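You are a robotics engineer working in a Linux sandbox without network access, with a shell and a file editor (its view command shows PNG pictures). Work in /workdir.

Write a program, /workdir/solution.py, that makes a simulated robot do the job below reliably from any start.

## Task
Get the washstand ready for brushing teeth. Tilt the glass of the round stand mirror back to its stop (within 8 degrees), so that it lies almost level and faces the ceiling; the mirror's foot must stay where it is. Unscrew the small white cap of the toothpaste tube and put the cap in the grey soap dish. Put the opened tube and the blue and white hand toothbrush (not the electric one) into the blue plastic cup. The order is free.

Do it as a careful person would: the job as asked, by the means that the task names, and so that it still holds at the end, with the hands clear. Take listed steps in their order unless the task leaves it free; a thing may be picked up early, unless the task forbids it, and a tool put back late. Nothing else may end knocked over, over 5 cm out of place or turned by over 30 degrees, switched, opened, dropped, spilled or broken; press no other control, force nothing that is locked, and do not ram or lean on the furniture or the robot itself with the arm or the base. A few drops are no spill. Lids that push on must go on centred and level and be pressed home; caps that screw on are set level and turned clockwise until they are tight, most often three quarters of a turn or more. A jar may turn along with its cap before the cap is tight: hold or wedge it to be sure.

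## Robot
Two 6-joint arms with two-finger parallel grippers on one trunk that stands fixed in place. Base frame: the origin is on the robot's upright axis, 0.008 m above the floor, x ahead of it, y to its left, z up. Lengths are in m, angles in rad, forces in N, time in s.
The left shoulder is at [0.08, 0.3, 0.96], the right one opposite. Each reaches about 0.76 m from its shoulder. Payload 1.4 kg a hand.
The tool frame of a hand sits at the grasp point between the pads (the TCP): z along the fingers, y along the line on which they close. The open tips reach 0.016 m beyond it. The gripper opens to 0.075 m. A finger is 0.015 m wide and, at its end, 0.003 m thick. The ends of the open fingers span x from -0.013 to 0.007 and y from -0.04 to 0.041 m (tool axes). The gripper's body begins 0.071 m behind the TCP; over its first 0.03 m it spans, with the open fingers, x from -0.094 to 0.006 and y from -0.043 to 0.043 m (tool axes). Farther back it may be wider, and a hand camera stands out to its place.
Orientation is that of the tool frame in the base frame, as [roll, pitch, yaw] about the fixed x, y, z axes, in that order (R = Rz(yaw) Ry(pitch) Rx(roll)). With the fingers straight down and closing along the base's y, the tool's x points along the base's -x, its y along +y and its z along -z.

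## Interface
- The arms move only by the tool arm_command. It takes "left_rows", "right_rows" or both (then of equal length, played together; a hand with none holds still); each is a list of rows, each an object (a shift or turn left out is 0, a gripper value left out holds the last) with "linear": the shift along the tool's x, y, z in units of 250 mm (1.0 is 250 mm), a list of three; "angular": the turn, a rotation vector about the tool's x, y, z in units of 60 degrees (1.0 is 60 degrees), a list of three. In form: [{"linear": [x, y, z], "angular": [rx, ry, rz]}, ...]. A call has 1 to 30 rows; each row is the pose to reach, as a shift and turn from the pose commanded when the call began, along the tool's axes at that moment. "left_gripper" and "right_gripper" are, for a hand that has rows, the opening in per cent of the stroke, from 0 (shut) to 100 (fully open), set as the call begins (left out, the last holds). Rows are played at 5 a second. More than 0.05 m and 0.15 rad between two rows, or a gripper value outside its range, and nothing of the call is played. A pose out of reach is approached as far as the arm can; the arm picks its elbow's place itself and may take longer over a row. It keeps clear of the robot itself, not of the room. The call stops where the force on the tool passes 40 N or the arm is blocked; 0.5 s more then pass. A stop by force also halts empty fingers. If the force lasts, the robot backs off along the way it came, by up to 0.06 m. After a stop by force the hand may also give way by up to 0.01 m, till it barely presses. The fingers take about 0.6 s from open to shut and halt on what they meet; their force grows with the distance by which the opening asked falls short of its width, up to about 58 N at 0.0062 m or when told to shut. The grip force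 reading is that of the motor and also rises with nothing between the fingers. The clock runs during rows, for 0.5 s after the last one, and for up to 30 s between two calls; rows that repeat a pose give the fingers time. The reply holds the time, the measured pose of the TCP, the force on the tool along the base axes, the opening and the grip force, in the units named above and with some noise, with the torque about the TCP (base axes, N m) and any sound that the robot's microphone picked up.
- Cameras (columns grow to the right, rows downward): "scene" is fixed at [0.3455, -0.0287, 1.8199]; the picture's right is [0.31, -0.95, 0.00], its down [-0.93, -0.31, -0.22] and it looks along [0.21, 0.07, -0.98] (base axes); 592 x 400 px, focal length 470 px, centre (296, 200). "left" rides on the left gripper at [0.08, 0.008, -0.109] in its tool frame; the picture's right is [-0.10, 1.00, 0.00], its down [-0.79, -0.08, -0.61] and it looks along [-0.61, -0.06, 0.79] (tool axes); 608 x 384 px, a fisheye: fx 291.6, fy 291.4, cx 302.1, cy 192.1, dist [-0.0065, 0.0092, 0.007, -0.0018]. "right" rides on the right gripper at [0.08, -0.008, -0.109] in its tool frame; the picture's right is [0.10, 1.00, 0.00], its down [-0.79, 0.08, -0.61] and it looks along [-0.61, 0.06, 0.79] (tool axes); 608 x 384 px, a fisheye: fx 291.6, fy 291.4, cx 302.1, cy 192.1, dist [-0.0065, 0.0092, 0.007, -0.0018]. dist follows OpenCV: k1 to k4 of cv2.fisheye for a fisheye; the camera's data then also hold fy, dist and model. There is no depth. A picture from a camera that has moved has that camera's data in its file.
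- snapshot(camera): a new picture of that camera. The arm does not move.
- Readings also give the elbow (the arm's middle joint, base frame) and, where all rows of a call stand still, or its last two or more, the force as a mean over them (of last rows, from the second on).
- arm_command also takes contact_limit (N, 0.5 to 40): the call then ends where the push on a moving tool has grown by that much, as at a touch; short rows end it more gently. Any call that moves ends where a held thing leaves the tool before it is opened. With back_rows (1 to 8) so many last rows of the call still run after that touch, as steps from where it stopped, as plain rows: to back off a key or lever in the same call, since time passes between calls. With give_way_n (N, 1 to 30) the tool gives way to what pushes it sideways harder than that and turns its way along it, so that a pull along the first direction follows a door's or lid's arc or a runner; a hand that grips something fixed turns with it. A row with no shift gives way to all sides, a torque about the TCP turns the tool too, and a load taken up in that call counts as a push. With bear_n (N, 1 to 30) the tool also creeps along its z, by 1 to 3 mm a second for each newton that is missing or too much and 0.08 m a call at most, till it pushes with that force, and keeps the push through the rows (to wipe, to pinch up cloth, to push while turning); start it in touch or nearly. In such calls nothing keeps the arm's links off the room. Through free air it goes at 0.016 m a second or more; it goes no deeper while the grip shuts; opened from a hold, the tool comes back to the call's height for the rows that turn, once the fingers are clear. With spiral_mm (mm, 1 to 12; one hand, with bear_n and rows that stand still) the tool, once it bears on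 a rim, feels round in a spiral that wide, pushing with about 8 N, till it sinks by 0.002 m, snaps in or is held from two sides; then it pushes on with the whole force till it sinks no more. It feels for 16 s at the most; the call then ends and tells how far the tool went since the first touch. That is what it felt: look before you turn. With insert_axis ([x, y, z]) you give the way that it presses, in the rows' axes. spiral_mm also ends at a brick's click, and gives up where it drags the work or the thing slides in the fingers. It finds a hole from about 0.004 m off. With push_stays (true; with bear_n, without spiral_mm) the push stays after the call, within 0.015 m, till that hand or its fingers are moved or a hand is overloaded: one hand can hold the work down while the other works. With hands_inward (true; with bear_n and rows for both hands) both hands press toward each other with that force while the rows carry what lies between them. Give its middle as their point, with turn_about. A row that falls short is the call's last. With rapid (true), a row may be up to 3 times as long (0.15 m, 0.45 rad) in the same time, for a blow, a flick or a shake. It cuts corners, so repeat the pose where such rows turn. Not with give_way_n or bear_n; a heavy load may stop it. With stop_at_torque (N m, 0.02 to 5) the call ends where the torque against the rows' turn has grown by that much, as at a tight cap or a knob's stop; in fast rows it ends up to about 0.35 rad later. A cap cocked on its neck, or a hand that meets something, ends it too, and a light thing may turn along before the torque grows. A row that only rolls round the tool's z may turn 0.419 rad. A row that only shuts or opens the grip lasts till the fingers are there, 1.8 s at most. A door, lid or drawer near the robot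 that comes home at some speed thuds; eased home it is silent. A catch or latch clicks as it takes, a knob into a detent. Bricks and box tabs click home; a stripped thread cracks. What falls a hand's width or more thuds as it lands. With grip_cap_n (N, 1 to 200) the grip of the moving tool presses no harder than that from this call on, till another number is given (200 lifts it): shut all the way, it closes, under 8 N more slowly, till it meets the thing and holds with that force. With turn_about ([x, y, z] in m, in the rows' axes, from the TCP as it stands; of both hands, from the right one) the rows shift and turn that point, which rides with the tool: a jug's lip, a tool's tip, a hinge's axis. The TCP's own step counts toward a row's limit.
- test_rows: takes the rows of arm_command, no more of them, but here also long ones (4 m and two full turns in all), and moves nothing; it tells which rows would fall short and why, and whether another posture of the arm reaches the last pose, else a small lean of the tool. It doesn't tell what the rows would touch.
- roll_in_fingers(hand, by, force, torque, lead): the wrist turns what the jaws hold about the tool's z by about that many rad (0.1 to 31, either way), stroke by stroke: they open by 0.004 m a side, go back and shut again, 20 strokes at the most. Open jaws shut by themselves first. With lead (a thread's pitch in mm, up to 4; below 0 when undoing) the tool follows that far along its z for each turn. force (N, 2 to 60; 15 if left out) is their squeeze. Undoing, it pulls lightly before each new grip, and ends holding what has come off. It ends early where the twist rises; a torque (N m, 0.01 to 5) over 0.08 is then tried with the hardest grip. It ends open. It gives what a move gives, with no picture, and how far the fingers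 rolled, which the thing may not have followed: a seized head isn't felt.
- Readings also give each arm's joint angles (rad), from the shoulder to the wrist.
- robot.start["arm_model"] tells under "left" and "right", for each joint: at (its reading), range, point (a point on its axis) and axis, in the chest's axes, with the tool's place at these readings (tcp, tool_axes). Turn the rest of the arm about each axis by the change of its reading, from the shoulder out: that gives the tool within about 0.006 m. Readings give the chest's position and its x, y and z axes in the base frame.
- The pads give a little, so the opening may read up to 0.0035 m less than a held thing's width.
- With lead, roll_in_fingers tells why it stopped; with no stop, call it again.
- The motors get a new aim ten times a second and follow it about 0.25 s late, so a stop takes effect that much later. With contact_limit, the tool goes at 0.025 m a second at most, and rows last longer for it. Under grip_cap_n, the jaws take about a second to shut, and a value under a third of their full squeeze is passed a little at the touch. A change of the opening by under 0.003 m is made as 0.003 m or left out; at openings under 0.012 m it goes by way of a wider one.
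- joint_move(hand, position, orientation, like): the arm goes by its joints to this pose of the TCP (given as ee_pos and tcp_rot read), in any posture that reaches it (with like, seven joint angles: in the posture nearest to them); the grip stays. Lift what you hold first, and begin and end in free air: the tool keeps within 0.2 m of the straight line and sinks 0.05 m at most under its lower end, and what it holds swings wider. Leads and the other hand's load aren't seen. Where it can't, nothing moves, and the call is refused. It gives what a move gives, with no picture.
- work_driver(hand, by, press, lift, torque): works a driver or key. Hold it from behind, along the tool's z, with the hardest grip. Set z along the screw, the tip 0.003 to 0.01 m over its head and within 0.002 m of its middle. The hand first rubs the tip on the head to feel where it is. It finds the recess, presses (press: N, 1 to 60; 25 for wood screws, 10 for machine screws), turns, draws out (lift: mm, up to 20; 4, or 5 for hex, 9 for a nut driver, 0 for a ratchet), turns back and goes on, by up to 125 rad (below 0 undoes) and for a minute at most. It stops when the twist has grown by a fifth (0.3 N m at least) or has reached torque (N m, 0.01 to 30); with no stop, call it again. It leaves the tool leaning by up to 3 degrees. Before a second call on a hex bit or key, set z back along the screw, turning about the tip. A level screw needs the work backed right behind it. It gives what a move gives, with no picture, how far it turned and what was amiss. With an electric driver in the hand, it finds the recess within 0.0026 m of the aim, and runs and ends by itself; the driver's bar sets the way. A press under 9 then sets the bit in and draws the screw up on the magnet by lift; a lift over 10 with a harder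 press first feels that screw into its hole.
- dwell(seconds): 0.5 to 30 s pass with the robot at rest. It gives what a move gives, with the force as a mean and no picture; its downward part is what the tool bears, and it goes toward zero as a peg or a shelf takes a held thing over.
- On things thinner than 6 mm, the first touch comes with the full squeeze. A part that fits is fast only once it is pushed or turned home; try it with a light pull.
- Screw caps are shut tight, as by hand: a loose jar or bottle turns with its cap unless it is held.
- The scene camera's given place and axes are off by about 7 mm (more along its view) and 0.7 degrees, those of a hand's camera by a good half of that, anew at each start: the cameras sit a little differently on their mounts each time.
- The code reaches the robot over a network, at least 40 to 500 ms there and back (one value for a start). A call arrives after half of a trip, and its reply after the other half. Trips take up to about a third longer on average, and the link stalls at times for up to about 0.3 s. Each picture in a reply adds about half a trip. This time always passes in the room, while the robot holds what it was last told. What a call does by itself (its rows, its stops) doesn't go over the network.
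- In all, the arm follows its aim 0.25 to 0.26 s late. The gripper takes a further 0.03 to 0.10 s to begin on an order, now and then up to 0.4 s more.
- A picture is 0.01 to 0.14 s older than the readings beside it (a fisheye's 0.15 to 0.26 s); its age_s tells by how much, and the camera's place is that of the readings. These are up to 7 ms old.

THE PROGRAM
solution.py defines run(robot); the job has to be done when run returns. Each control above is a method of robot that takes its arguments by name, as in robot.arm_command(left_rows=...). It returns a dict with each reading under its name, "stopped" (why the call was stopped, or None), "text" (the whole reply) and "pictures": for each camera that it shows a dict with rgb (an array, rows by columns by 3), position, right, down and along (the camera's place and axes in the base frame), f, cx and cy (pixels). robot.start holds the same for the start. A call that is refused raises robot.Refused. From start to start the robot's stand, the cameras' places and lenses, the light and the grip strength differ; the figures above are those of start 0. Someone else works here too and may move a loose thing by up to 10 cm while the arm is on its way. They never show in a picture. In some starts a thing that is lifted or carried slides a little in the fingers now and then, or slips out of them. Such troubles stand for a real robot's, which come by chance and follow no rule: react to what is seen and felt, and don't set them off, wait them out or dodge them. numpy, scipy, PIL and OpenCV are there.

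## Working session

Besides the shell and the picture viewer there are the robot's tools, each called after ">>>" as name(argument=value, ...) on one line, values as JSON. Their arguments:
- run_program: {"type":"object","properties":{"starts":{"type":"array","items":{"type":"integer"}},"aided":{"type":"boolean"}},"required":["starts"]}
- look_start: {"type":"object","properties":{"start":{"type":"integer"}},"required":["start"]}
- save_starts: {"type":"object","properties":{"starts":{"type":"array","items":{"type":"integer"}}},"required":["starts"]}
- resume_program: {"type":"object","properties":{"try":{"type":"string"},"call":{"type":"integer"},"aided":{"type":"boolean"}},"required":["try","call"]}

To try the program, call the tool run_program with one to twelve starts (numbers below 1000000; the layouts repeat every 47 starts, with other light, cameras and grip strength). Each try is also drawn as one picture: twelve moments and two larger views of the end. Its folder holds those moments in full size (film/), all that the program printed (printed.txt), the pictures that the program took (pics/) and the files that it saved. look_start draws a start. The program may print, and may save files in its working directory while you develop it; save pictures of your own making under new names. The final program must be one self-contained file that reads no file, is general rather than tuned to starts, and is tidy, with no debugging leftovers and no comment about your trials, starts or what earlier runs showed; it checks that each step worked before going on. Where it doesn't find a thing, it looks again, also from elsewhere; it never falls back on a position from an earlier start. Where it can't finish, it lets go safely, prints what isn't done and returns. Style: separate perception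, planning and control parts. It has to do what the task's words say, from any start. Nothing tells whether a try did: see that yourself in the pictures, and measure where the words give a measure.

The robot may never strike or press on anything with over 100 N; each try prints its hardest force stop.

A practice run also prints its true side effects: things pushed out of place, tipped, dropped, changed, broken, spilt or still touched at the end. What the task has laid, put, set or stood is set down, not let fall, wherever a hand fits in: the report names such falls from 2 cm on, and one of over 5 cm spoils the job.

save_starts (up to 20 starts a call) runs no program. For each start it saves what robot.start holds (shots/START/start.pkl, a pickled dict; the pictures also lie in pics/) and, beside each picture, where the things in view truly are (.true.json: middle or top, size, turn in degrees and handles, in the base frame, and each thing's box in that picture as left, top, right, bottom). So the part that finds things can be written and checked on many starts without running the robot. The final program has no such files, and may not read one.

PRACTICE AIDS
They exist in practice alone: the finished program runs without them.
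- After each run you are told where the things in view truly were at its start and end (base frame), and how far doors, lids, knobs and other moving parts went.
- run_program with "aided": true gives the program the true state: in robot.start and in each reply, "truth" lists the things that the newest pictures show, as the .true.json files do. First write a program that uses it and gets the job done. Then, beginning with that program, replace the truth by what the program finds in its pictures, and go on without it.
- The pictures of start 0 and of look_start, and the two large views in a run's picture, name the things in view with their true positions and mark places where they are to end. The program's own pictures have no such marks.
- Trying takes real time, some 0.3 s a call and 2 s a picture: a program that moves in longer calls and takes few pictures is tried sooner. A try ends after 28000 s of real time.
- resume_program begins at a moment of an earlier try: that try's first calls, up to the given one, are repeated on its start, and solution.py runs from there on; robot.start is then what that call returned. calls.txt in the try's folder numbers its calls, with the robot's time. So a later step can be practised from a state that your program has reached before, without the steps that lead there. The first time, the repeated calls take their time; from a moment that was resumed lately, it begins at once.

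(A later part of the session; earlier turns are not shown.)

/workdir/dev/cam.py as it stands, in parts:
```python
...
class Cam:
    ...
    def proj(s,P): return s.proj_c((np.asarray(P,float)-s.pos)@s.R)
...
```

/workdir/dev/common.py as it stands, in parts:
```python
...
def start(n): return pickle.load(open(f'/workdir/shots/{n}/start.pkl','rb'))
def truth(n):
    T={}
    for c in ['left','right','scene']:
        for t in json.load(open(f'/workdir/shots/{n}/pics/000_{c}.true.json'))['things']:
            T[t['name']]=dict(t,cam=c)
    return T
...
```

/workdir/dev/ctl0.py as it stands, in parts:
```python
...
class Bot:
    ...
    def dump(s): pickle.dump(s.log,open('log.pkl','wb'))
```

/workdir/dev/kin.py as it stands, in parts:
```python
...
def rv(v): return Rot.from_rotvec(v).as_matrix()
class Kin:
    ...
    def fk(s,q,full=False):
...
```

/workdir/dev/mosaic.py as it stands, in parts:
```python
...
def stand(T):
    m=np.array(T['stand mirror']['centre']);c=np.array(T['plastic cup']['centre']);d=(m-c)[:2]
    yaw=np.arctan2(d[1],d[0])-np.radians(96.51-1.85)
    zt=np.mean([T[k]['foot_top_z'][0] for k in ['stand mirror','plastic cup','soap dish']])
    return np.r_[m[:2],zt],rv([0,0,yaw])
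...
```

>>> run_program(starts=[0,1,2], aided=true)

```text
start 0: the program ran to its end; ended at 256 s after 130 calls; force stops 0; side effects: none; picture: runs/005_start0/film.png
truly, at the start (base frame, m): tilting mirror glass middle [0.6, 0.298, 0.89], turned to 0.0 degrees (shut 0.0, open 80.0); spare toothbrush middle [0.512, -0.035, 0.781], turned -88.0 degrees; plastic cup middle [0.658, -0.21, 0.822], turned -178.0 degrees; toothpaste tube middle [0.589, 0.031, 0.778], turned 169.0 degrees; stand mirror middle [0.6, 0.298, 0.831], turned -178.0 degrees; toothpaste tube cap middle [0.575, -0.046, 0.783], turned 169.0 degrees; soap dish middle [0.663, -0.07, 0.784], turned -178.0 degrees; right top drawer middle [0.691, -0.358, 0.624], slid to 0.0 (shut 0.0, open 0.38); nail brush middle [0.793, -0.355, 0.789], turned -158.0 degrees; sunday lid middle [0.816, -0.234, 0.798], turned to -0.0 degrees (shut 0.0, open 115.0); saturday lid middle [0.815, -0.204, 0.798], turned to -0.0 degrees (shut 0.0, open 115.0); friday lid middle [0.814, -0.174, 0.798], turned to -0.0 degrees (shut 0.0, open 115.0)
truly, at the end (base frame, m): tilting mirror glass middle [0.601, 0.299, 0.89], turned to 80.0 degrees (shut 0.0, open 80.0); spare toothbrush middle [0.512, -0.035, 0.781], turned -88.0 degrees; plastic cup middle [0.658, -0.21, 0.822], turned -178.0 degrees; toothpaste tube middle [0.589, 0.031, 0.778], turned 169.0 degrees; stand mirror middle [0.601, 0.299, 0.831], turned -178.0 degrees; toothpaste tube cap middle [0.575, -0.046, 0.783], turned 169.0 degrees; sponge middle [0.788, 0.075, 0.788]; electric toothbrush middle [0.875, 0.372, 0.787], turned -78.0 degrees
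truly, parts that move: tilting mirror glass turns from 0 (shut) to 80 (open) degrees: 0 at the start, 0 to 80 on the way, 80 at the end; right top drawer slides from 0 (shut) to 380 (open) mm: 0 at the start, 0 to 0 on the way, 0 at the end; sunday lid turns from 0 (shut) to 115 (open) degrees: -0 at the start, -0 to -0 on the way, -0 at the end; saturday lid turns from 0 (shut) to 115 (open) degrees: -0 at the start, -0 to -0 on the way, -0 at the end; friday lid turns from 0 (shut) to 115 (open) degrees: -0 at the start, -0 to -0 on the way, -0 at the end; monday lid turns from 0 (shut) to 115 (open) degrees: -0 at the start, -0 to -0 on the way, -0 at the end; tuesday lid turns from 0 (shut) to 115 (open) degrees: -0 at the start, -0 to -0 on the way, -0 at the end; wednesday lid turns from 0 (shut) to 115 (open) degrees: -0 at the start, -0 to -0 on the way, -0 at the end
333 1.604 0.033]
[('tilting mirror glass', [0.6, 0.298, 0.89], 11.5, None), ('stand mirror', [0.6, 0.298, 0.831], None, 0)]
20 t 235.4 left p [0.5957 0.2968 0.9623] err mm [-3.9267 -1.1888  1.5031] deg [-0.1  0.  -0. ] F [-7.1, -0.3, -1.6] T [0.0, -0.04, 0.01] w 0.019 0.2 q [0.014 0.466 1.503 0.342 1.602 0.031]
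[('tilting mirror glass', [0.6, 0.298, 0.89], 22.3, None), ('stand mirror', [0.6, 0.298, 0.831], None, 0)]
30 t 237.6 left p [0.6042 0.297  0.9598] err mm [-3.7677 -1.239   1.7386] deg [-0.1  0.1  0.1] F [-7.5, 1.1, -1.3] T [0.0, -0.07, 0.0] w 0.019 0.2 q [0.012 0.501 1.459 0.351 1.602 0.031]
[('tilting mirror glass', [0.6, 0.298, 0.89], 32.9, None), ('stand mirror', [0.6, 0.298, 0.831], None, 0)]
40 t 239.8 left p [0.611  0.2969 0.9558] err mm [-4.707  -1.5712  1.8809] deg [-0.1  0.1  0.1] F [-7.7, 0.4, -1.9] T [-0.05, -0.03, 0.05] w 0.019 0.0 q [0.012 0.532 1.424 0.354 1.602 0.031]
[('tilting mirror glass', [0.6, 0.298, 0.89], 42.3, None), ('stand mirror', [0.6, 0.298, 0.831], None, 0)]
50 t 242.0 left p [0.6181 0.297  0.9513] err mm [-4.5094 -1.6783  2.8042] deg [-0.1  0.1  0.1] F [-7.0, -0.2, -1.7] T [-0.04, 0.02, 0.02] w 0.019 0.3 q [0.012 0.564 1.398 0.351 1.602 0.031]
[('tilting mirror glass', [0.6, 0.298, 0.89], 53.5, None), ('stand mirror', [0.6, 0.298, 0.831], None, 0)]
60 t 244.2 left p [0.6243 0.2971 0.9448] err mm [-4.1651 -1.754   2.8437] deg [-0.1  0.2  0.1] F [-11.8, 0.4, -0.6] T [-0.04, 0.03, 0.01] w 0.019 0.0 q [0.012 0.595 1.372 0.346 1.602 0.031]
[('tilting mirror glass', [0.6, 0.298, 0.89], 67.4, None), ('stand mirror', [0.6, 0.298, 0.831], None, 0)]
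70 t 246.4 left p [0.6284 0.2974 0.9384] err mm [-4.6964 -1.5929  3.9007] deg [-0.1  0.2  0.2] F [-7.2, -0.4, 0.1] T [-0.04, 0.07, 0.03] w 0.019 0.1 q [0.012 0.614 1.365 0.333 1.602 0.031]
[('tilting mirror glass', [0.6, 0.299, 0.89], 78.5, None), ('stand mirror', [0.6, 0.299, 0.831], None, 0)]
80 t 248.6 left p [0.6322 0.2977 0.9379] err mm [-4.1624 -1.3909 11.5486] deg [-0.1 -0.4  0.1] F [-1.6, -0.4, 3.7] T [-0.01, 0.17, 0.05] w 0.019 0.1 q [0.01  0.625 1.358 0.319 1.6   0.03 ]
[('tilting mirror glass', [0.601, 0.298, 0.89], 80.0, None), ('stand mirror', [0.6, 0.298, 0.832], None, 0)]
90 t 250.8 left p [0.6388 0.2975 0.9386] err mm [ 0.6361 -1.6449 20.8399] deg [-0.1 -1.9  0.1] F [-3.9, 0.4, 4.0] T [-0.03, 0.09, -0.03] w 0.019 0.1 q [0.01  0.634 1.358 0.284 1.6   0.03 ]
[('tilting mirror glass', [0.605, 0.299, 0.892], 80.0, None), ('stand mirror', [0.603, 0.299, 0.834], None, 2)]

start 1: the program ran to its end; ended at 228 s after 130 calls; force stops 0; side effects: none; picture: runs/005_start1/film.png
truly, at the start (base frame, m): tilting mirror glass middle [0.617, 0.164, 0.888], turned to 0.0 degrees (shut 0.0, open 80.0); spare toothbrush middle [0.483, -0.154, 0.779], turned -96.0 degrees; plastic cup middle [0.604, -0.348, 0.82], turned 174.0 degrees; toothpaste tube middle [0.569, -0.099, 0.776], turned 161.0 degrees; toothpaste tube cap middle [0.544, -0.173, 0.781], turned 161.0 degrees; soap dish middle [0.628, -0.209, 0.782], turned 174.0 degrees; stand mirror middle [0.617, 0.164, 0.83], turned 174.0 degrees; friday lid middle [0.763, -0.334, 0.796], turned to -0.0 degrees (shut 0.0, open 115.0); saturday lid middle [0.76, -0.364, 0.796], turned to -0.0 degrees (shut 0.0, open 115.0); thursday lid middle [0.766, -0.304, 0.796], turned to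 -0.0 degrees (shut 0.0, open 115.0); sunday lid middle [0.757, -0.394, 0.796], turned to -0.0 degrees (shut 0.0, open 115.0); wednesday lid middle [0.769, -0.275, 0.796], turned to -0.0 degrees (shut 0.0, open 115.0); weekly pill box middle [0.769, -0.305, 0.782], turned 174.0 degrees; tuesday lid middle [0.772, -0.245, 0.796], turned to -0.0 degrees (shut 0.0, open 115.0); right top drawer middle [0.616, -0.499, 0.623], slid to 0.0 (shut 0.0, open 0.38); nail brush middle [0.717, -0.51, 0.787], turned -166.0 degrees
truly, at the end (base frame, m): tilting mirror glass middle [0.617, 0.164, 0.888], turned to -11.2 degrees (shut 0.0, open 80.0); spare toothbrush middle [0.483, -0.154, 0.779], turned -96.0 degrees; plastic cup middle [0.604, -0.348, 0.82], turned 174.0 degrees; toothpaste tube middle [0.569, -0.099, 0.776], turned 161.0 degrees; stand mirror middle [0.617, 0.164, 0.83], turned 174.0 degrees; toothpaste tube cap middle [0.544, -0.173, 0.781], turned 161.0 degrees; sponge middle [0.772, -0.084, 0.787]
truly, parts that move: tilting mirror glass turns from 0 (shut) to 80 (open) degrees: 0 at the start, -11.2 to 5.3 on the way, -11.2 at the end; friday lid turns from 0 (shut) to 115 (open) degrees: -0 at the start, -0 to -0 on the way, -0 at the end; saturday lid turns from 0 (shut) to 115 (open) degrees: -0 at the start, -0 to -0 on the way, -0 at the end; thursday lid turns from 0 (shut) to 115 (open) degrees: -0 at the start, -0 to -0 on the way, -0 at the end; sunday lid turns from 0 (shut) to 115 (open) degrees: -0 at the start, -0 to -0 on the way, -0 at the end; wednesday lid turns from 0 (shut) to 115 (open) degrees: -0 at the start, -0 to -0 on the way, -0 at the end; tuesday lid turns from 0 (shut) to 115 (open) degrees: -0 at the start, -0 to -0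 on the way, -0 at the end; right top drawer slides from 0 (shut) to 380 (open) mm: 0 at the start, 0 to 0 on the way, 0 at the end
lting mirror glass', [0.617, 0.164, 0.888], 0.0, None), ('stand mirror', [0.617, 0.164, 0.83], None, 0)]
20 t 212.6 left p [0.6154 0.1619 0.9634] err mm [-1.1957 -2.1408  4.5712] deg [-0.3 -0.7  0.2] F [-5.5, 1.8, -0.9] T [0.0, 0.0, 0.06] w 0.0191 0.0 q [0.272 0.614 1.272 0.419 1.698 0.12 ]
[('tilting mirror glass', [0.617, 0.164, 0.888], 2.7, None), ('stand mirror', [0.617, 0.164, 0.83], None, 0)]
30 t 214.2 left p [0.6238 0.1617 0.9598] err mm [-1.0533 -1.5067  3.7067] deg [-0.3 -0.7  0.2] F [-6.3, 0.8, -2.0] T [-0.03, -0.07, 0.07] w 0.0191 0.1 q [0.267 0.653 1.225 0.428 1.696 0.117]
[('tilting mirror glass', [0.617, 0.164, 0.888], 2.7, None), ('stand mirror', [0.617, 0.164, 0.83], None, 0)]
40 t 215.8 left p [0.6318 0.1602 0.9554] err mm [-0.7151 -2.2328  3.449 ] deg [-0.3 -0.7  0.2] F [-10.0, 1.7, -2.4] T [0.01, -0.08, 0.09] w 0.0191 0.2 q [0.267 0.691 1.178 0.436 1.695 0.115]
[('tilting mirror glass', [0.617, 0.164, 0.888], 2.8, None), ('stand mirror', [0.617, 0.164, 0.83], None, 0)]
50 t 217.5 left p [0.6368 0.1611 0.95  ] err mm [-2.5485 -0.6426  3.4723] deg [-0.2 -0.4  0.2] F [-5.7, 1.5, -2.1] T [-0.03, -0.03, 0.09] w 0.0191 0.0 q [0.262 0.716 1.155 0.438 1.693 0.113]
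[('tilting mirror glass', [0.617, 0.164, 0.888], 2.8, None), ('stand mirror', [0.617, 0.164, 0.83], None, 0)]
60 t 219.2 left p [0.6421 0.1601 0.945 ] err mm [-3.0457 -1.057   5.0118] deg [-0.2 -0.4  0.2] F [-6.0, 1.5, 0.0] T [-0.04, 0.03, 0.04] w 0.0191 0.0 q [0.262 0.745 1.127 0.438 1.691 0.112]
[('tilting mirror glass', [0.617, 0.164, 0.888], 2.9, None), ('stand mirror', [0.617, 0.164, 0.83], None, 0)]
70 t 220.8 left p [0.6477 0.1597 0.9408] err mm [-2.0306 -0.9939  8.2688] deg [-0.2 -0.8  0.2] F [-8.3, 1.9, -1.8] T [0.03, 0.03, 0.06] w 0.0191 0.0 q [0.26  0.77  1.107 0.429 1.689 0.11 ]
[('tilting mirror glass', [0.617, 0.164, 0.888], 3.4, None), ('stand mirror', [0.617, 0.164, 0.83], None, 0)]
80 t 222.4 left p [0.6536 0.159  0.9369] err mm [ 0.636  -1.3673 12.5167] deg [-0.5 -1.6  0.1] F [-7.2, 0.8, 0.4] T [0.02, -0.02, 0.08] w 0.0191 0.1 q [0.257 0.785 1.103 0.401 1.688 0.108]
[('tilting mirror glass', [0.617, 0.164, 0.888], 4.2, None), ('stand mirror', [0.617, 0.164, 0.83], None, 0)]
90 t 224.0 left p [0.6587 0.1576 0.9342] err mm [ 3.9525 -2.5871 18.4079] deg [-0.6 -2.4  0.2] F [-3.1, 0.1, 1.6] T [0.0, -0.07, 0.08] w 0.0191 0.1 q [0.258 0.799 1.098 0.377 1.688 0.108]
[('tilting mirror glass', [0.617, 0.164, 0.888], 5.3, None), ('stand mirror', [0.617, 0.164, 0.83], None, 0)]

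start 2: the program ran to its end; ended at 185 s after 130 calls; force stops 0; side effects: none; picture: runs/005_start2/film.png
truly, at the start (base frame, m): tilting mirror glass middle [0.6, 0.223, 0.908], turned to 0.0 degrees (shut 0.0, open 80.0); spare toothbrush middle [0.538, -0.116, 0.798], turned -83.0 degrees; plastic cup middle [0.697, -0.279, 0.84], turned -173.0 degrees; toothpaste tube middle [0.61, -0.044, 0.795], turned 174.0 degrees; stand mirror middle [0.6, 0.223, 0.849], turned -173.0 degrees; toothpaste tube cap middle [0.602, -0.122, 0.8], turned 174.0 degrees; soap dish middle [0.691, -0.139, 0.802], turned -173.0 degrees; right top drawer middle [0.742, -0.424, 0.642], slid to 0.0 (shut 0.0, open 0.38)
truly, at the end (base frame, m): tilting mirror glass middle [0.6, 0.223, 0.908], turned to 73.8 degrees (shut 0.0, open 80.0); spare toothbrush middle [0.538, -0.116, 0.798], turned -83.0 degrees; plastic cup middle [0.697, -0.279, 0.84], turned -173.0 degrees; toothpaste tube middle [0.61, -0.044, 0.795], turned 174.0 degrees; stand mirror middle [0.6, 0.223, 0.849], turned -173.0 degrees; toothpaste tube cap middle [0.602, -0.122, 0.8], turned 174.0 degrees; electric toothbrush middle [0.869, 0.318, 0.804], turned -73.0 degrees; sponge middle [0.805, 0.015, 0.806]
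truly, parts that move: tilting mirror glass turns from 0 (shut) to 80 (open) degrees: 0 at the start, 0 to 73.8 on the way, 73.8 at the end; right top drawer slides from 0 (shut) to 380 (open) mm: 0 at the start, 0 to 0 on the way, 0 at the end; monday lid turns from 0 (shut) to 115 (open) degrees: -0 at the start, -0 to -0 on the way, -0 at the end; tuesday lid turns from 0 (shut) to 115 (open) degrees: -0 at the start, -0 to -0 on the way, -0 at the end; wednesday lid turns from 0 (shut) to 115 (open) degrees: -0 at the start, -0 to -0 on the way, -0 at the end; thursday lid turns from 0 (shut) to 115 (open) degrees: -0 at the start, -0 to -0 on the way, -0 at the end; dryer switch slides from 0 (shut) to 12 (open) mm: 0 at the start, 0 to 0 on the way, 0 at the end; sunday lid turns from 0 (shut) to 115 (open) degrees: -0 at the start, -0 to -0 on the way, -0 at the end
3 0.218]
[('tilting mirror glass', [0.6, 0.223, 0.908], 8.1, None), ('stand mirror', [0.6, 0.223, 0.849], None, 0)]
20 t 171.4 left p [0.5961 0.2209 0.9818] err mm [-3.5025 -2.0558  2.9774] deg [-0.1 -0.2  0.1] F [-7.8, 0.6, -1.8] T [-0.02, -0.04, 0.02] w 0.0184 0.1 q [0.199 0.499 1.37  0.463 1.799 0.215]
[('tilting mirror glass', [0.6, 0.223, 0.908], 15.7, None), ('stand mirror', [0.6, 0.223, 0.849], None, 0)]
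30 t 172.8 left p [0.6048 0.2222 0.9795] err mm [-3.0601 -1.6733  3.4129] deg [-0.2 -0.4  0.1] F [-6.3, 0.1, -1.0] T [-0.03, -0.03, 0.06] w 0.0184 0.0 q [0.192 0.532 1.33  0.464 1.794 0.211]
[('tilting mirror glass', [0.6, 0.223, 0.908], 23.8, None), ('stand mirror', [0.6, 0.223, 0.849], None, 0)]
40 t 174.2 left p [0.6134 0.2228 0.9758] err mm [-2.1219 -1.9247  3.8552] deg [-0.1 -0.4  0.2] F [-7.0, 0.8, -2.7] T [0.01, -0.03, 0.06] w 0.0184 0.1 q [0.188 0.569 1.29  0.468 1.792 0.208]
[('tilting mirror glass', [0.6, 0.223, 0.908], 32.1, None), ('stand mirror', [0.6, 0.223, 0.849], None, 0)]
50 t 175.6 left p [0.6192 0.2236 0.9722] err mm [-3.1553 -1.8839  5.6785] deg [-0.2 -0.4  0.2] F [-6.7, 0.7, -0.3] T [-0.01, -0.04, 0.0] w 0.0184 0.1 q [0.183 0.593 1.265 0.466 1.789 0.206]
[('tilting mirror glass', [0.6, 0.223, 0.908], 38.3, None), ('stand mirror', [0.6, 0.223, 0.849], None, 0)]
60 t 177.1 left p [0.6244 0.2243 0.9661] err mm [-3.7525 -1.8281  6.118 ] deg [-0.2 -0.4  0.2] F [-6.5, 0.4, -1.2] T [-0.03, -0.01, 0.05] w 0.0184 0.2 q [0.18  0.618 1.248 0.459 1.785 0.204]
[('tilting mirror glass', [0.6, 0.223, 0.908], 46.0, None), ('stand mirror', [0.6, 0.223, 0.849], None, 0)]
70 t 178.5 left p [0.6302 0.2248 0.9594] err mm [-2.5374 -1.8375  6.875 ] deg [-0.3 -0.5  0.2] F [-9.2, 1.2, -2.1] T [0.0, -0.06, 0.1] w 0.0184 0.1 q [0.176 0.642 1.239 0.44  1.782 0.201]
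[('tilting mirror glass', [0.6, 0.223, 0.908], 56.8, None), ('stand mirror', [0.6, 0.223, 0.849], None, 0)]
80 t 179.9 left p [0.6339 0.2249 0.9533] err mm [-2.0708 -2.0968  8.9229] deg [-0.2 -0.7  0.3] F [-5.0, 0.2, -0.4] T [-0.03, 0.02, 0.05] w 0.0184 0.0 q [0.176 0.658 1.237 0.424 1.782 0.201]
[('tilting mirror glass', [0.6, 0.223, 0.908], 65.3, None), ('stand mirror', [0.6, 0.223, 0.849], None, 0)]
90 t 181.3 left p [0.6372 0.2249 0.9477] err mm [-0.5542 -2.2949 11.9142] deg [-0.3 -0.9  0.2] F [-0.5, -1.0, 1.6] T [0.01, 0.03, 0.07] w 0.0184 0.1 q [0.175 0.672 1.239 0.405 1.782 0.201]
[('tilting mirror glass', [0.6, 0.223, 0.908], 73.4, None), ('stand mirror', [0.6, 0.223, 0.849], None, 0)]
```

```bash
cd /workdir/dev && cat > reg.py <<'E'
from common import *;from cam import *;from kin import *
import copy
from mosaic import stand
def blur(a,s): return cv2.GaussianBlur(a,(0,0),s)
def skew(v): return np.cross(np.eye(3),v[...,None,:]) if v.ndim>1 else np.cross(np.eye(3),v)
def plain(rgb,erode):
    f=blur(rgb.astype(np.float32),1.0);g=f.mean(-1);top=np.percentile(g,80)
    wb=np.median(f[g>top*0.9],0);f=f/wb;sat=(f.max(-1)-f.min(-1))/(f.mean(-1)+0.02)
    return cv2.erode(((g>0.6*top)&(sat<0.13)&(rgb.max(-1)<253)).astype(np.uint8),np.ones((erode,erode)),borderValue=0)
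class Grid:
    def __init__(s,x0,y0,nx,ny,res,z):
        s.res=res;s.z=z;gx,gy=np.meshgrid(x0+res*np.arange(nx),y0+res*np.arange(ny),indexing='ij');s.P=np.stack([gx,gy,0*gx+z],-1)
def veins(c,G,s1,s2):
    if not hasattr(c,'m'): c.m=plain(c.rgb,3 if c.k is None else 7);c.l=blur(np.log(c.rgb.astype(np.float32).mean(-1)+1),0.3 if c.k is None else 1.0)
    uv=c.proj(G.P).astype(np.float32)
    m=cv2.remap(c.m,uv,None,cv2.INTER_NEAREST).astype(np.float32)
    m*=np.linalg.norm(G.P-c.pos,axis=-1)<3.2*(c.pos[2]-G.z)
    l=cv2.remap(c.l,uv,None,cv2.INTER_LINEAR)*m
    b=(blur(l,s1)/(blur(m,s1)+1e-4)-blur(l,s2)/(blur(m,s2)+1e-4))*m
    return np.tanh(b/0.025),m
def maps(c,G,ref,rm,s1,s2,P,rad,step):
    b,m=veins(c,G,s1,s2);cov=cv2.blur(m*rm,(2*P+1,2*P+1));W=[];C=[];e=P+rad
    for i in range(e,b.shape[0]-e,step):
        for j in range(e,b.shape[1]-e,step):
            if cov[i,j]>0.55:
                C.append(cv2.matchTemplate(ref[i-e:i+e+1,j-e:j+e+1],b[i-P:i+P+1,j-P:j+P+1],cv2.TM_CCORR_NORMED));W.append(G.P[i,j])
    return np.array(W),np.array(C)
def jac(c,W,about):
    d=W-c.pos;Pj=np.zeros((len(W),2,3));Pj[:,0,0]=Pj[:,1,1]=1;Pj[:,:,2]=-d[:,:2]/d[:,2:]
    return np.concatenate([Pj,-Pj@skew(W-about)],-1)
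def moved(c,x,about):
    c=copy.copy(c);r=rv(x[3:]);c.pos=about+x[:3]+r@(c.pos-about);c.R=r@c.R;return c
def register(c,G,refs,about,sig=np.r_[[0.012]*3,[0.05]*3]):
    rng=np.random.default_rng(0);veins(c,G,1,2)
    for rad,sc in ((26,1),(10,0.35)):
        W,C=maps(c,G,*refs[0],1.5,6,14,rad,12)
        if len(W)<10:return None
        Jm=jac(c,W,about)/G.res;mu=np.zeros(6);S=np.diag((sig*sc)**2);C=np.maximum(C,0)**2;k=np.arange(len(W))
        for it in range(6):
            X=rng.multivariate_normal(mu,S,6000 if it==0 else 1000);d=np.rint((X@Jm.reshape(-1,6).T).reshape(len(X),-1,2)).astype(int)+rad
            ins=((d>=0)&(d<=2*rad)).all(-1);d=np.clip(d,0,2*rad)
            s=(C[k,d[...,0],d[...,1]]*ins).sum(1)-0.05*((X/sig/sc)**2).sum(1)
            top=X[np.argsort(-s)[:25]];mu=top[0];S=np.cov(top.T)+np.diag((sig*0.02)**2)
        c=moved(c,mu,about);about=about+mu[:3]
    for rad in (4,3):
        W,C=maps(c,G,*refs[1],0.8,4,10,rad,8)
        if len(W)<10:return None
        k=np.arange(len(W));a,b=np.unravel_index(C[:,1:-1,1:-1].reshape(len(W),-1).argmax(1),(2*rad-1,)*2);a+=1;b+=1
        v=lambda i,j:C[k,a+i,b+j]
        g=np.stack([v(1,0)-v(-1,0),v(0,1)-v(0,-1)],-1)/2;xy=(v(1,1)+v(-1,-1)-v(1,-1)-v(-1,1))/4
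        H=-np.stack([v(1,0)+v(-1,0)-2*v(0,0),xy,xy,v(0,1)+v(0,-1)-2*v(0,0)],-1).reshape(-1,2,2)
        ev,U=np.linalg.eigh(H);ev=np.maximum(ev,0.01);d=np.stack([a,b],-1)-rad+np.einsum('kij,kj->ki',U,np.clip(np.einsum('kij,ki->kj',U,g)/ev,-1,1))
        ok=v(0,0)>0.45
        if ok.sum()<8:return None
        Lw=(np.sqrt(ev/(1.05-v(0,0))[:,None]*12)[:,:,None]*U.transpose(0,2,1))[ok]
        A=Lw@jac(c,W[ok],about)/G.res;y=(Lw@d[ok][...,None])[...,0];x=np.zeros(6)
        for it in range(10):
            w=1/(1+((y-A@x)**2).sum(1)/(16 if it<3 else 4));I=np.einsum('k,kij,kil->jl',w,A,A)
            x=np.linalg.solve(I+np.diag(1/sig**2),np.einsum('k,kij,ki->j',w,A,y))
        c=moved(c,x,about);about=about+x[:3]
    return dict(cam=c,tcp=about,info=I/6,n=len(W),good=w.sum(),res=np.median(np.abs(y-A@x)))
def mosaic_refs(n,G):
    o,R=stand(truth(n));M=np.load('/workdir/dev/mosaic2.npz');out=[]
    uv=((((G.P-o)@R)[...,:2]-[-0.2,-0.85])/0.001)[...,::-1].astype(np.float32)
    m=cv2.remap(cv2.erode((M['ref']!=0).astype(np.uint8),np.ones((7,7))),uv.copy(),None,cv2.INTER_NEAREST).astype(np.float32)
    for s in (2.5,0.3): out.append((np.tanh(cv2.remap(blur(M['ref'],s),uv.copy(),None,cv2.INTER_LINEAR)/0.02)*m,m))
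    return out
def states2(k,n):
    log=pickle.load(open(f'/workdir/runs/{k:03d}_start{n}/log.pkl','rb'));S=[];cur={}
    for nm,kw,r in log:
        cur=dict(cur);cur.update(r);cur['call']=nm;cur['kw']=kw;S.append(cur)
    return S
if __name__=='__main__':
    import sys,time
    k=int(sys.argv[1])
    for n in map(int,sys.argv[2:]):
        o,_=stand(truth(n));G=Grid(0.33,-0.7,380,700,0.002,o[2]);refs=mosaic_refs(n,G);out=[];t0=time.time()
        for i,s in enumerate(states2(k,n)):
            h=s['kw'].get('camera')
            if h not in('left','right'):continue
            c0=Cam(s['pictures'][h]);p=np.array(s[h+'_ee_pos']);Rt=Rot.from_euler('xyz',s[h+'_tcp_rot']).as_matrix()
            r=register(c0,G,refs,p)
            if r is None: continue
            w=Rot.from_matrix(r['cam'].R@c0.R.T).as_rotvec();dp=r['tcp']-p;sd=np.sqrt(np.diag(np.linalg.inv(r['info'])))
            r['cam'].rgb=r['cam'].m=r['cam'].l=None
            out.append(dict(r,i=i,h=h,p=p,R=Rt,err=np.r_[dp,w],q=np.array(s[h+'_joint angles'])[J],F=s[h+'_contact_force'],T=s[h+'_ft_torque']))
            if n==1 and i%6==1 or n==1 and i%6==0:print(i,h[0],r['n'],'%.0f %.2f'%(r['good'],r['res']),'sd %.1f %.1f'%(sd[:3].max()*1000,np.degrees(sd[3:].max())),'base',(dp*1000).round(1),np.degrees(w).round(1),'tool',(dp@Rt*1000).round(1),np.degrees(w@Rt).round(1),out[-1]['q'].round(1))
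        print(n,len(out),time.time()-t0,np.sort([r['good']/r['n'] for r in out]).round(2))
        pickle.dump(out,open(f'tc_{k}_{n}.pkl','wb'))
E
python3 reg.py 5 0 1 2
```

```text
0 60 46.20948672294617 [0.09 0.09 0.15 0.25 0.29 0.3  0.33 0.42 0.45 0.45 0.46 0.48 0.49 0.5  0.51 0.51 0.52 0.54 0.55 0.56 0.56 0.56 0.57 0.57 0.58 0.58 0.58 0.58 0.58 0.59 0.59 0.59 0.6
 0.6  0.6  0.6  0.61 0.61 0.61 0.62 0.62 0.63 0.63 0.63 0.64 0.64 0.65 0.65 0.65 0.65 0.66 0.66 0.66 0.66 0.67 0.67 0.69 0.71 0.74 0.79]
7 l 1043 606 0.60 sd 0.3 0.0 base [-6.  -4.9 -0.2] [ 1.1 -3.  -1. ] tool [ 6.6  0.2 -3.9] [ 1.9 -2.6  0.9] [0.5 0.1 1.5 1.1 2.  1.2]
13 l 1145 601 0.76 sd 0.3 0.0 base [-1.7  5.4  3. ] [ 3.1 -2.8 -0.6] tool [ 2.9  3.3 -4.7] [-2.9  0.2  3. ] [-0.2  0.3  1.4  0.9  1.2 -1. ]
19 l 1113 655 0.61 sd 0.3 0.0 base [1.4 5.  1.8] [ 2.9 -2.5 -1. ] tool [ 4.7  1.6 -2.4] [-1.6  2.4  2.6] [-0.2  0.8  0.8  1.3  1.2 -1.9]
25 l 673 412 0.55 sd 0.4 0.0 base [-6.5 -2.1  0.3] [ 2.2 -2.7 -0.7] tool [ 4.7  1.7 -4.7] [ 0.6 -3.2  1.4] [0.2 0.2 1.5 0.8 1.9 0.7]
31 l 1237 670 0.88 sd 0.2 0.0 base [-3.9  0.7  3.6] [ 1.1 -3.1 -0.7] tool [ 1.5  0.4 -5.1] [-2.  -2.4  1. ] [ 0.5  0.4  1.2  1.   1.9 -0.1]
37 l 697 443 0.50 sd 0.3 0.0 base [-6.4 -3.2 -5.5] [ 3.4 -2.8 -0.3] tool [5.6 6.9 1.6] [ 0.7 -3.   3.2] [-0.3  0.4  1.4  0.7  1.   1. ]
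43 l 1083 590 0.77 sd 0.3 0.0 base [-4.5  0.8  0.8] [ 1.4 -3.2 -0.8] tool [ 3.4  0.5 -3.1] [-1.2 -3.2  1.3] [0.4 0.3 1.4 1.  1.8 0.2]
49 l 931 471 0.75 sd 0.4 0.0 base [-5.3 -9.2  2.9] [ 1.1 -3.7  0.1] tool [10.8 -0.5 -2.4] [ 3.  -1.6  1.8] [ 0.6 -0.1  2.1  0.3  1.6  1.8]
60 r 740 500 0.56 sd 0.4 0.0 base [ 2.5 -6.6 10.6] [ 1.1 -2.4 -2.4] tool [-6.4  9.  -6.3] [-2.4 -0.7  2.5] [-0.2  0.1  1.8  0.5  1.4  1.4]
66 r 794 464 0.76 sd 0.4 0.0 base [-6.  -0.1  4.3] [ 1.8 -1.8 -1.8] tool [-1.6  1.6 -7. ] [2.3 0.1 2.1] [-0.1  0.   2.1  0.3  1.3 -1.8]
72 r 740 439 0.70 sd 0.4 0.0 base [-8.   6.6  5.4] [ 3.  -2.1 -1.8] tool [-7.4  4.1 -8. ] [ 2.4 -1.5  2.9] [ 0.4  0.1  2.1  0.3  1.7 -1.1]
78 r 1078 664 0.63 sd 0.2 0.0 base [3.6 0.6 3.4] [ 0.1 -1.2 -2.3] tool [-3.8  3.1 -1.1] [ 0.  -2.3  1.3] [-0.2  0.8  0.8  1.2  1.   0.2]
84 r 922 609 0.60 sd 0.3 0.0 base [5.2 3.5 5. ] [ 1.5 -3.9 -2.1] tool [-6.8  3.8 -2.1] [-0.3 -3.   3.6] [-0.   0.5  1.2  0.9  1.8  0.1]
90 r 816 537 0.58 sd 0.2 0.0 base [2.  0.9 9.7] [ 1.3 -1.7 -2.3] tool [-5.1  6.6 -5.4] [-0.9 -2.4  1.8] [-0.1  0.1  2.   0.4  1.2  0.5]
96 r 1431 844 0.65 sd 0.2 0.0 base [-1.6  6.8  6. ] [ 1.7 -2.  -2.6] tool [-5.4  6.5 -3.7] [ 1.2 -2.6  2.3] [ 0.2  0.3  1.4  0.9  1.4 -0.3]
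102 r 956 624 0.62 sd 0.2 0.0 base [3.8 4.5 7.3] [ 2.  -3.2 -2.4] tool [-4.8  6.9 -4.3] [-1.5 -2.5  3.4] [0.3 0.6 1.2 0.8 1.8 0.7]
108 l 394 191 0.62 sd 0.6 0.1 base [-4.5 -0.7  1.7] [ 1.8 -3.1 -0.2] tool [ 1.7 -1.1 -4.4] [-1.3 -2.9  1.7] [0.3 0.5 1.4 0.4 1.7 0.1]
114 l 313 144 0.65 sd 0.8 0.1 base [-4.6 -1.5  1.7] [ 2.  -3.  -0.2] tool [ 1.7 -2.  -4.4] [-1.4 -2.8  1.8] [0.3 0.7 1.2 0.4 1.7 0.1]
120 l 247 121 0.68 sd 1.0 0.1 base [-5.6 -1.6  1.2] [ 2.  -3.2 -0.1] tool [ 2.8 -2.1 -4.8] [-1.4 -3.   1.8] [0.3 0.7 1.1 0.4 1.7 0.1]
126 l 211 87 0.61 sd 1.2 0.2 base [-4.8 -1.6  1.5] [ 1.9 -3.1 -0.1] tool [ 1.8 -2.1 -4.5] [-1.4 -2.9  1.8] [0.3 0.8 1.1 0.4 1.7 0.1]
1 60 47.90234708786011 [0.41 0.44 0.45 0.45 0.46 0.46 0.47 0.47 0.47 0.48 0.49 0.49 0.49 0.5  0.51 0.51 0.51 0.52 0.52 0.54 0.54 0.55 0.55 0.56 0.57 0.57 0.57 0.58 0.58 0.58 0.58 0.58 0.59
 0.59 0.59 0.59 0.6  0.6  0.6  0.61 0.61 0.61 0.62 0.62 0.62 0.62 0.62 0.63 0.64 0.65 0.65 0.65 0.66 0.66 0.66 0.67 0.68 0.68 0.69 0.75]
2 60 50.039127826690674 [0.35 0.35 0.38 0.4  0.42 0.42 0.43 0.45 0.48 0.52 0.52 0.52 0.52 0.53 0.54 0.54 0.54 0.55 0.55 0.55 0.56 0.56 0.56 0.56 0.56 0.57 0.57 0.57 0.58 0.58 0.59 0.59 0.59
 0.59 0.59 0.59 0.6  0.6  0.61 0.61 0.61 0.61 0.62 0.62 0.62 0.62 0.62 0.63 0.63 0.64 0.65 0.66 0.66 0.66 0.66 0.68 0.71 0.72 0.73 0.75]
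```

```bash
cd /workdir/dev && cat > errfit.py <<'E'
from reg import *
def feats(K,q):
    p,R,Jm,P=K.fk(q,True)
    # point masses
    ms=[(1,1.0,(P[1]+P[2])/2),(2,0.9,(P[2]+P[3])/2),(3,0.45,(P[3]+P[4])/2),(4,0.4,P[5]),(5,0.7,p+R@[-0.044,0,-0.085])]
    tau=np.zeros(6)
    for l,m,c in ms:
        for j in range(l+1): tau[j]+=Jm[3:,j]@np.cross(c-P[j],[0,0,-9.81*m])
    return p,R,Jm,tau
for n in range(3):
    D=pickle.load(open(f'tc_5_{n}.pkl','rb'))
    for h in('left','right'):
        K=Kin(start(n)['arm_model'][h]);d=[r for r in D if r['h']==h and r['good']/r['n']>0.4 and r['i']<110]
        for mode in ['off','off+mount','off+mount+sag','off+mount+sag+play','off+mount+sag+play+world']:
            A=[];y=[]
            for r in d:
                p,R,Jm,tau=feats(K,r['q']);cols=[Jm];sig=[0.05]*6
                if 'mount' in mode: cols.append(np.block([[R,0*R],[0*R,R]]));sig+=[0.005]*3+[0.01]*3
                if 'sag' in mode: cols.append(Jm*tau);sig+=[0.01]*6
                if 'play' in mode: cols.append(Jm*np.tanh(tau/0.05));sig+=[0.01]*6
                if 'world' in mode: cols.append(np.block([[np.eye(3),-skew(p-[0.6,0,0.78])],[0*R,np.eye(3)]]));sig+=[0.003]*3+[0.01]*3
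                w=np.r_[[1/0.0007]*3,[1/0.002]*3]
                A.append(np.hstack(cols)*w[:,None]);y.append(r['err']*w)
            A=np.vstack(A);y=np.hstack(y);x=np.linalg.solve(A.T@A+np.diag(1/np.array(sig)**2),A.T@y)
            e=(y-A@x).reshape(-1,6)/w
            print(n,h,len(d),mode,(e.std(0)*np.r_[[1000]*3,[57.3]*3]).round(2))
        print('   off',np.degrees(x[:6]).round(1),'mount',(x[6:9]*1000).round(1),np.degrees(x[9:12]).round(2),'sag',np.degrees(x[12:18]).round(2),'play',np.degrees(x[18:24]).round(2),'world',(x[24:27]*1000).round(1),np.degrees(x[27:]).round(2))
E
python3 errfit.py
```

```text
0 left 23 off [3.36 5.07 4.18 0.27 0.43 0.28]
0 left 23 off+mount [3.44 4.15 3.44 0.21 0.26 0.21]
0 left 23 off+mount+sag [2.88 4.15 2.11 0.31 0.36 0.22]
0 left 23 off+mount+sag+play [2.89 4.14 2.11 0.29 0.36 0.23]
0 left 23 off+mount+sag+play+world [3.35 1.97 0.74 0.12 0.19 0.22]
   off [-0.9  0.4 -2.6  7.5 -0.6 -1.2] mount [-1.4 -2.3 -0.7] [-0.39  0.    0.07] sag [ 0.    0.02  0.11  0.28  0.   -0.01] play [ 0.    0.01 -0.11  0.3   0.03 -0.13] world [15.8 -6.1 -8.2] [ 0.09 -0.2  -0.88]
0 right 24 off [2.11 3.75 2.26 0.26 0.37 0.15]
0 right 24 off+mount [2.28 2.89 2.22 0.27 0.24 0.14]
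0 right 24 off+mount+sag [1.69 2.82 1.23 0.25 0.27 0.15]
0 right 24 off+mount+sag+play [1.69 2.81 1.22 0.24 0.27 0.16]
0 right 24 off+mount+sag+play+world [0.58 0.99 0.59 0.08 0.08 0.11]
   off [-0.9  0.3  0.4  2.9 -0.8  0.7] mount [ 2.6 -0.2 -3.6] [-0.34 -0.12  0.03] sag [ 0.    0.05 -0.09  0.6   0.25 -0.  ] play [ 0.    0.01  0.02  0.12  0.01 -0.04] world [11.7  4.   4.9] [-0.22 -1.03  0.82]
1 left 26 off [3.61 4.35 4.35 0.15 0.18 0.18]
1 left 26 off+mount [2.49 1.98 2.74 0.14 0.23 0.18]
1 left 26 off+mount+sag [2.26 1.98 1.66 0.14 0.3  0.16]
1 left 26 off+mount+sag+play [2.26 1.95 1.65 0.15 0.3  0.16]
1 left 26 off+mount+sag+play+world [0.55 0.87 0.66 0.07 0.06 0.13]
   off [ 1.  -0.5 -0.1 -2.1  2.  -1.8] mount [4.1 3.  2.2] [ 0.08 -0.21  0.04] sag [ 0.    0.05 -0.03  0.26 -0.09  0.01] play [ 0.   -0.02 -0.   -0.09  0.2   0.12] world [-6.4  1.2 -0.7] [-0.12 -0.23  0.77]
1 right 24 off [3.12 3.69 3.51 0.26 0.22 0.24]
1 right 24 off+mount [2.16 2.34 2.32 0.13 0.16 0.18]
1 right 24 off+mount+sag [2.13 2.35 0.99 0.14 0.22 0.17]
1 right 24 off+mount+sag+play [2.14 2.33 0.99 0.14 0.22 0.17]
1 right 24 off+mount+sag+play+world [0.64 1.03 0.5  0.06 0.08 0.16]
   off [ 0.5 -0.2  0.3 -2.8  0.4  3.2] mount [-3.1  3.4  1. ] [ 0.04 -0.37  0.09] sag [ 0.    0.06 -0.01  0.25  0.36  0.01] play [ 0.   -0.01  0.01 -0.11  0.04  0.13] world [-8.  -4.4  5.8] [ 0.08 -0.52  0.01]
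2 left 26 off [1.11 2.16 0.94 0.18 0.24 0.21]
2 left 26 off+mount [0.92 2.   0.66 0.15 0.15 0.19]
2 left 26 off+mount+sag [0.89 1.99 0.6  0.13 0.15 0.17]
2 left 26 off+mount+sag+play [0.91 1.95 0.61 0.14 0.14 0.16]
2 left 26 off+mount+sag+play+world [0.45 0.92 0.45 0.06 0.06 0.16]
   off [ 0.  -0.6 -0.   1.8  1.2  5.8] mount [-0.1  1.7 -0.4] [-0.23 -0.27 -0.25] sag [ 0.    0.05  0.06  0.18  0.11 -0.  ] play [ 0.   -0.02 -0.    0.07  0.16 -0.06] world [ 7.  -2.5 -0.1] [-0.15 -0.41 -0.48]
2 right 24 off [1.84 2.59 1.41 0.22 0.16 0.2 ]
2 right 24 off+mount [0.68 1.27 1.01 0.16 0.08 0.18]
2 right 24 off+mount+sag [0.63 1.24 0.56 0.14 0.09 0.17]
2 right 24 off+mount+sag+play [0.62 1.24 0.56 0.14 0.09 0.17]
2 right 24 off+mount+sag+play+world [0.44 1.05 0.4  0.04 0.06 0.16]
   off [ 0.2 -0.1 -0.3 -0.3  1.   3.4] mount [-3.6 -0.2 -2.4] [0.23 0.02 0.14] sag [0.   0.05 0.07 0.3  0.3  0.  ] play [ 0.   -0.01 -0.01 -0.01  0.12  0.07] world [-0.5 -0.8  6.1] [ 0.05 -0.67  0.17]
```

```bash
cd /workdir/dev && cat > track.py <<'E'
from reg import *;from aik import aik
for n in range(3):
    S=states2(5,n)
    for h,sd in(('left',1),('right',-1)):
        K=Kin(start(n)['arm_model'][h]);sg=np.array([-1,1,1,1,-1,-1]) if sd==1 else np.ones(6)
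        P=lambda s:(np.array(s[h+'_ee_pos']),Rot.from_euler('xyz',s[h+'_tcp_rot']).as_matrix())
        cp,cR=P(S[0]);E=[];Dr=[];Q=[];FK=[]
        for i,s in enumerate(S[:104]):
            rows=s['kw'].get(h+'_rows')
            if not rows:continue
            qs=np.array([aik(sd,cp+cR@np.array(r['linear'])*0.25,cR@rv(np.array(r['angular'])*np.pi/3))[0] for r in rows]);q0=aik(sd,cp,cR)[0]
            r=rows[-1];cp,cR=cp+cR@np.array(r['linear'])*0.25,cR@rv(np.array(r['angular'])*np.pi/3)
            if S[i+1]['call']!='snapshot':continue
            qm=aik(sd,*P(s))[0];E.append(qm-qs[-1]);Dr.append(qs[-1]-q0);Q.append(qm)
            qr=np.array(s[h+'_joint angles'])[J];FK.append(np.r_[K.fk(qr)[0]-P(s)[0],qr*sg+(np.pi*(np.arange(6)==4) if sd==1 else 0)-qm])
        E=np.array(E)*1000;Dr=np.array(Dr)
        print(n,h,'fk',(np.abs(FK).max(0)*1000).round(1))
        o=[]
        for j in range(6):
            A=np.c_[np.ones(len(E)),np.sign(Dr[:,j])];x=np.linalg.lstsq(A,E[:,j],rcond=None)[0];o.append('j%d c%.1f d%.1f r%.1f'%(j+1,*x,(E[:,j]-A@x).std()))
        print('  ',' | '.join(o))
        if n==0 and sd==-1: print(np.c_[E,Dr][:12].round(1))
print(set(k for s in S for k in s))
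E
python3 track.py
```

```text
0 left fk [0.5 0.5 0.8 1.7 3.3 6.4 3.7 2.2 2. ]
   j1 c-1.2 d-2.5 r2.4 | j2 c0.4 d-12.3 r5.8 | j3 c0.3 d-8.6 r8.4 | j4 c0.6 d-7.8 r6.1 | j5 c-0.9 d-6.9 r3.5 | j6 c-1.6 d-4.0 r3.1
0 right fk [0.5 0.4 0.9 1.2 1.9 6.5 3.2 1.8 1.7]
   j1 c-0.8 d-2.4 r2.2 | j2 c0.5 d-11.6 r3.5 | j3 c0.2 d-6.5 r6.4 | j4 c0.7 d-6.9 r6.0 | j5 c-0.3 d-5.5 r3.8 | j6 c0.3 d-4.2 r2.2
[[ -0.6  10.3   3.5  17.5   4.8   0.7  -0.5  -0.3  -0.1  -0.2  -0.4  -0.3]
 [ -1.6 -10.9  -4.7   7.4  -1.2  -3.2   0.3   0.4   0.2  -0.4   0.4   2.1]
 [ -0.9   8.9   7.1   0.1   2.4   6.6   0.7  -0.   -0.1  -0.    0.   -1.4]
 [  3.7   7.1   1.5   1.4   6.9   2.3  -0.4  -0.3   0.3  -0.1  -0.3  -1.6]
 [  3.5 -17.6  19.2 -16.    1.2  -8.4  -0.4   1.   -1.5   0.8   0.    2.2]
 [ -5.   14.5  -7.9   7.1 -10.6   7.6   0.9  -0.5   0.9  -0.4   0.7  -1.5]
 [  2.7 -10.7   3.7   3.9   4.2  -4.2  -0.2   0.2  -0.1  -0.4  -0.2   2. ]
 [  0.8   9.7  -3.4  -7.9  -5.5   3.5  -0.1  -0.3   0.2   0.4   0.1  -1.9]
 [  1.7  13.6 -10.7   7.8   9.5   2.9  -0.4  -0.2   0.2  -0.1  -0.7  -0.1]
 [ -1.3  -9.4  -0.9   2.9  -5.9   8.1   0.5   0.7  -0.9   0.2   0.6  -1. ]
 [  4.   16.   -6.4   7.6  -4.8   1.6  -0.1  -0.4   0.7  -0.6   0.2  -0.1]
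 [ -4.    9.7  -5.2  -0.9  -2.8  -0.4   0.2  -0.3   0.2   0.1   0.    3.3]]
1 left fk [0.3 0.5 0.8 1.5 2.1 3.8 3.1 1.6 2.2]
   j1 c-0.6 d-3.8 r2.9 | j2 c1.7 d-10.3 r4.7 | j3 c-1.5 d-6.9 r7.0 | j4 c0.4 d-4.0 r5.7 | j5 c0.7 d-6.4 r2.9 | j6 c-0.6 d-5.1 r3.1
1 right fk [0.5 0.6 1.1 1.9 2.3 3.9 2.2 2.7 2.4]
   j1 c0.8 d-2.9 r3.1 | j2 c3.3 d-10.1 r6.3 | j3 c-5.4 d-4.7 r12.8 | j4 c3.4 d-3.9 r7.2 | j5 c-0.2 d-6.4 r3.2 | j6 c-0.6 d-5.0 r3.0
2 left fk [0.5 0.7 0.9 1.5 3.3 3.3 3.4 2.1 2.3]
   j1 c0.2 d-3.3 r2.1 | j2 c-1.1 d-10.6 r2.5 | j3 c3.3 d-5.0 r3.7 | j4 c0.1 d-4.9 r4.7 | j5 c1.2 d-4.4 r2.5 | j6 c0.7 d-6.0 r2.1
2 right fk [0.5 0.4 0.9 1.6 2.1 5.6 3.8 2.5 2. ]
   j1 c0.1 d-3.0 r1.4 | j2 c0.0 d-11.1 r5.0 | j3 c1.9 d-7.0 r5.8 | j4 c1.1 d-6.0 r5.0 | j5 c1.6 d-5.9 r2.8 | j6 c-1.6 d-4.9 r2.3
{'arm_model', 'right_ft_torque', 'right_mean force', 'left_grasp_force', 'clock', 'truth', 'left_tcp_rot', 'pictures', 'right_grasp_force', 'text', 'right_contact_force', 'stopped', 'chest position', 'left_elbow', "right joints allow a turn about the tool's z of", 'left_ee_pos', "left joints allow a turn about the tool's z of", 'kw', 'right_ee_pos', 'left_gripper_width', 'right_joint angles', 'right_elbow', 'chest axes', 'left_joint angles', 'left_contact_force', 'right_gripper_width', 'taken', 'left_ft_torque', 'left_mean force', 'right_tcp_rot', 'call'}
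```

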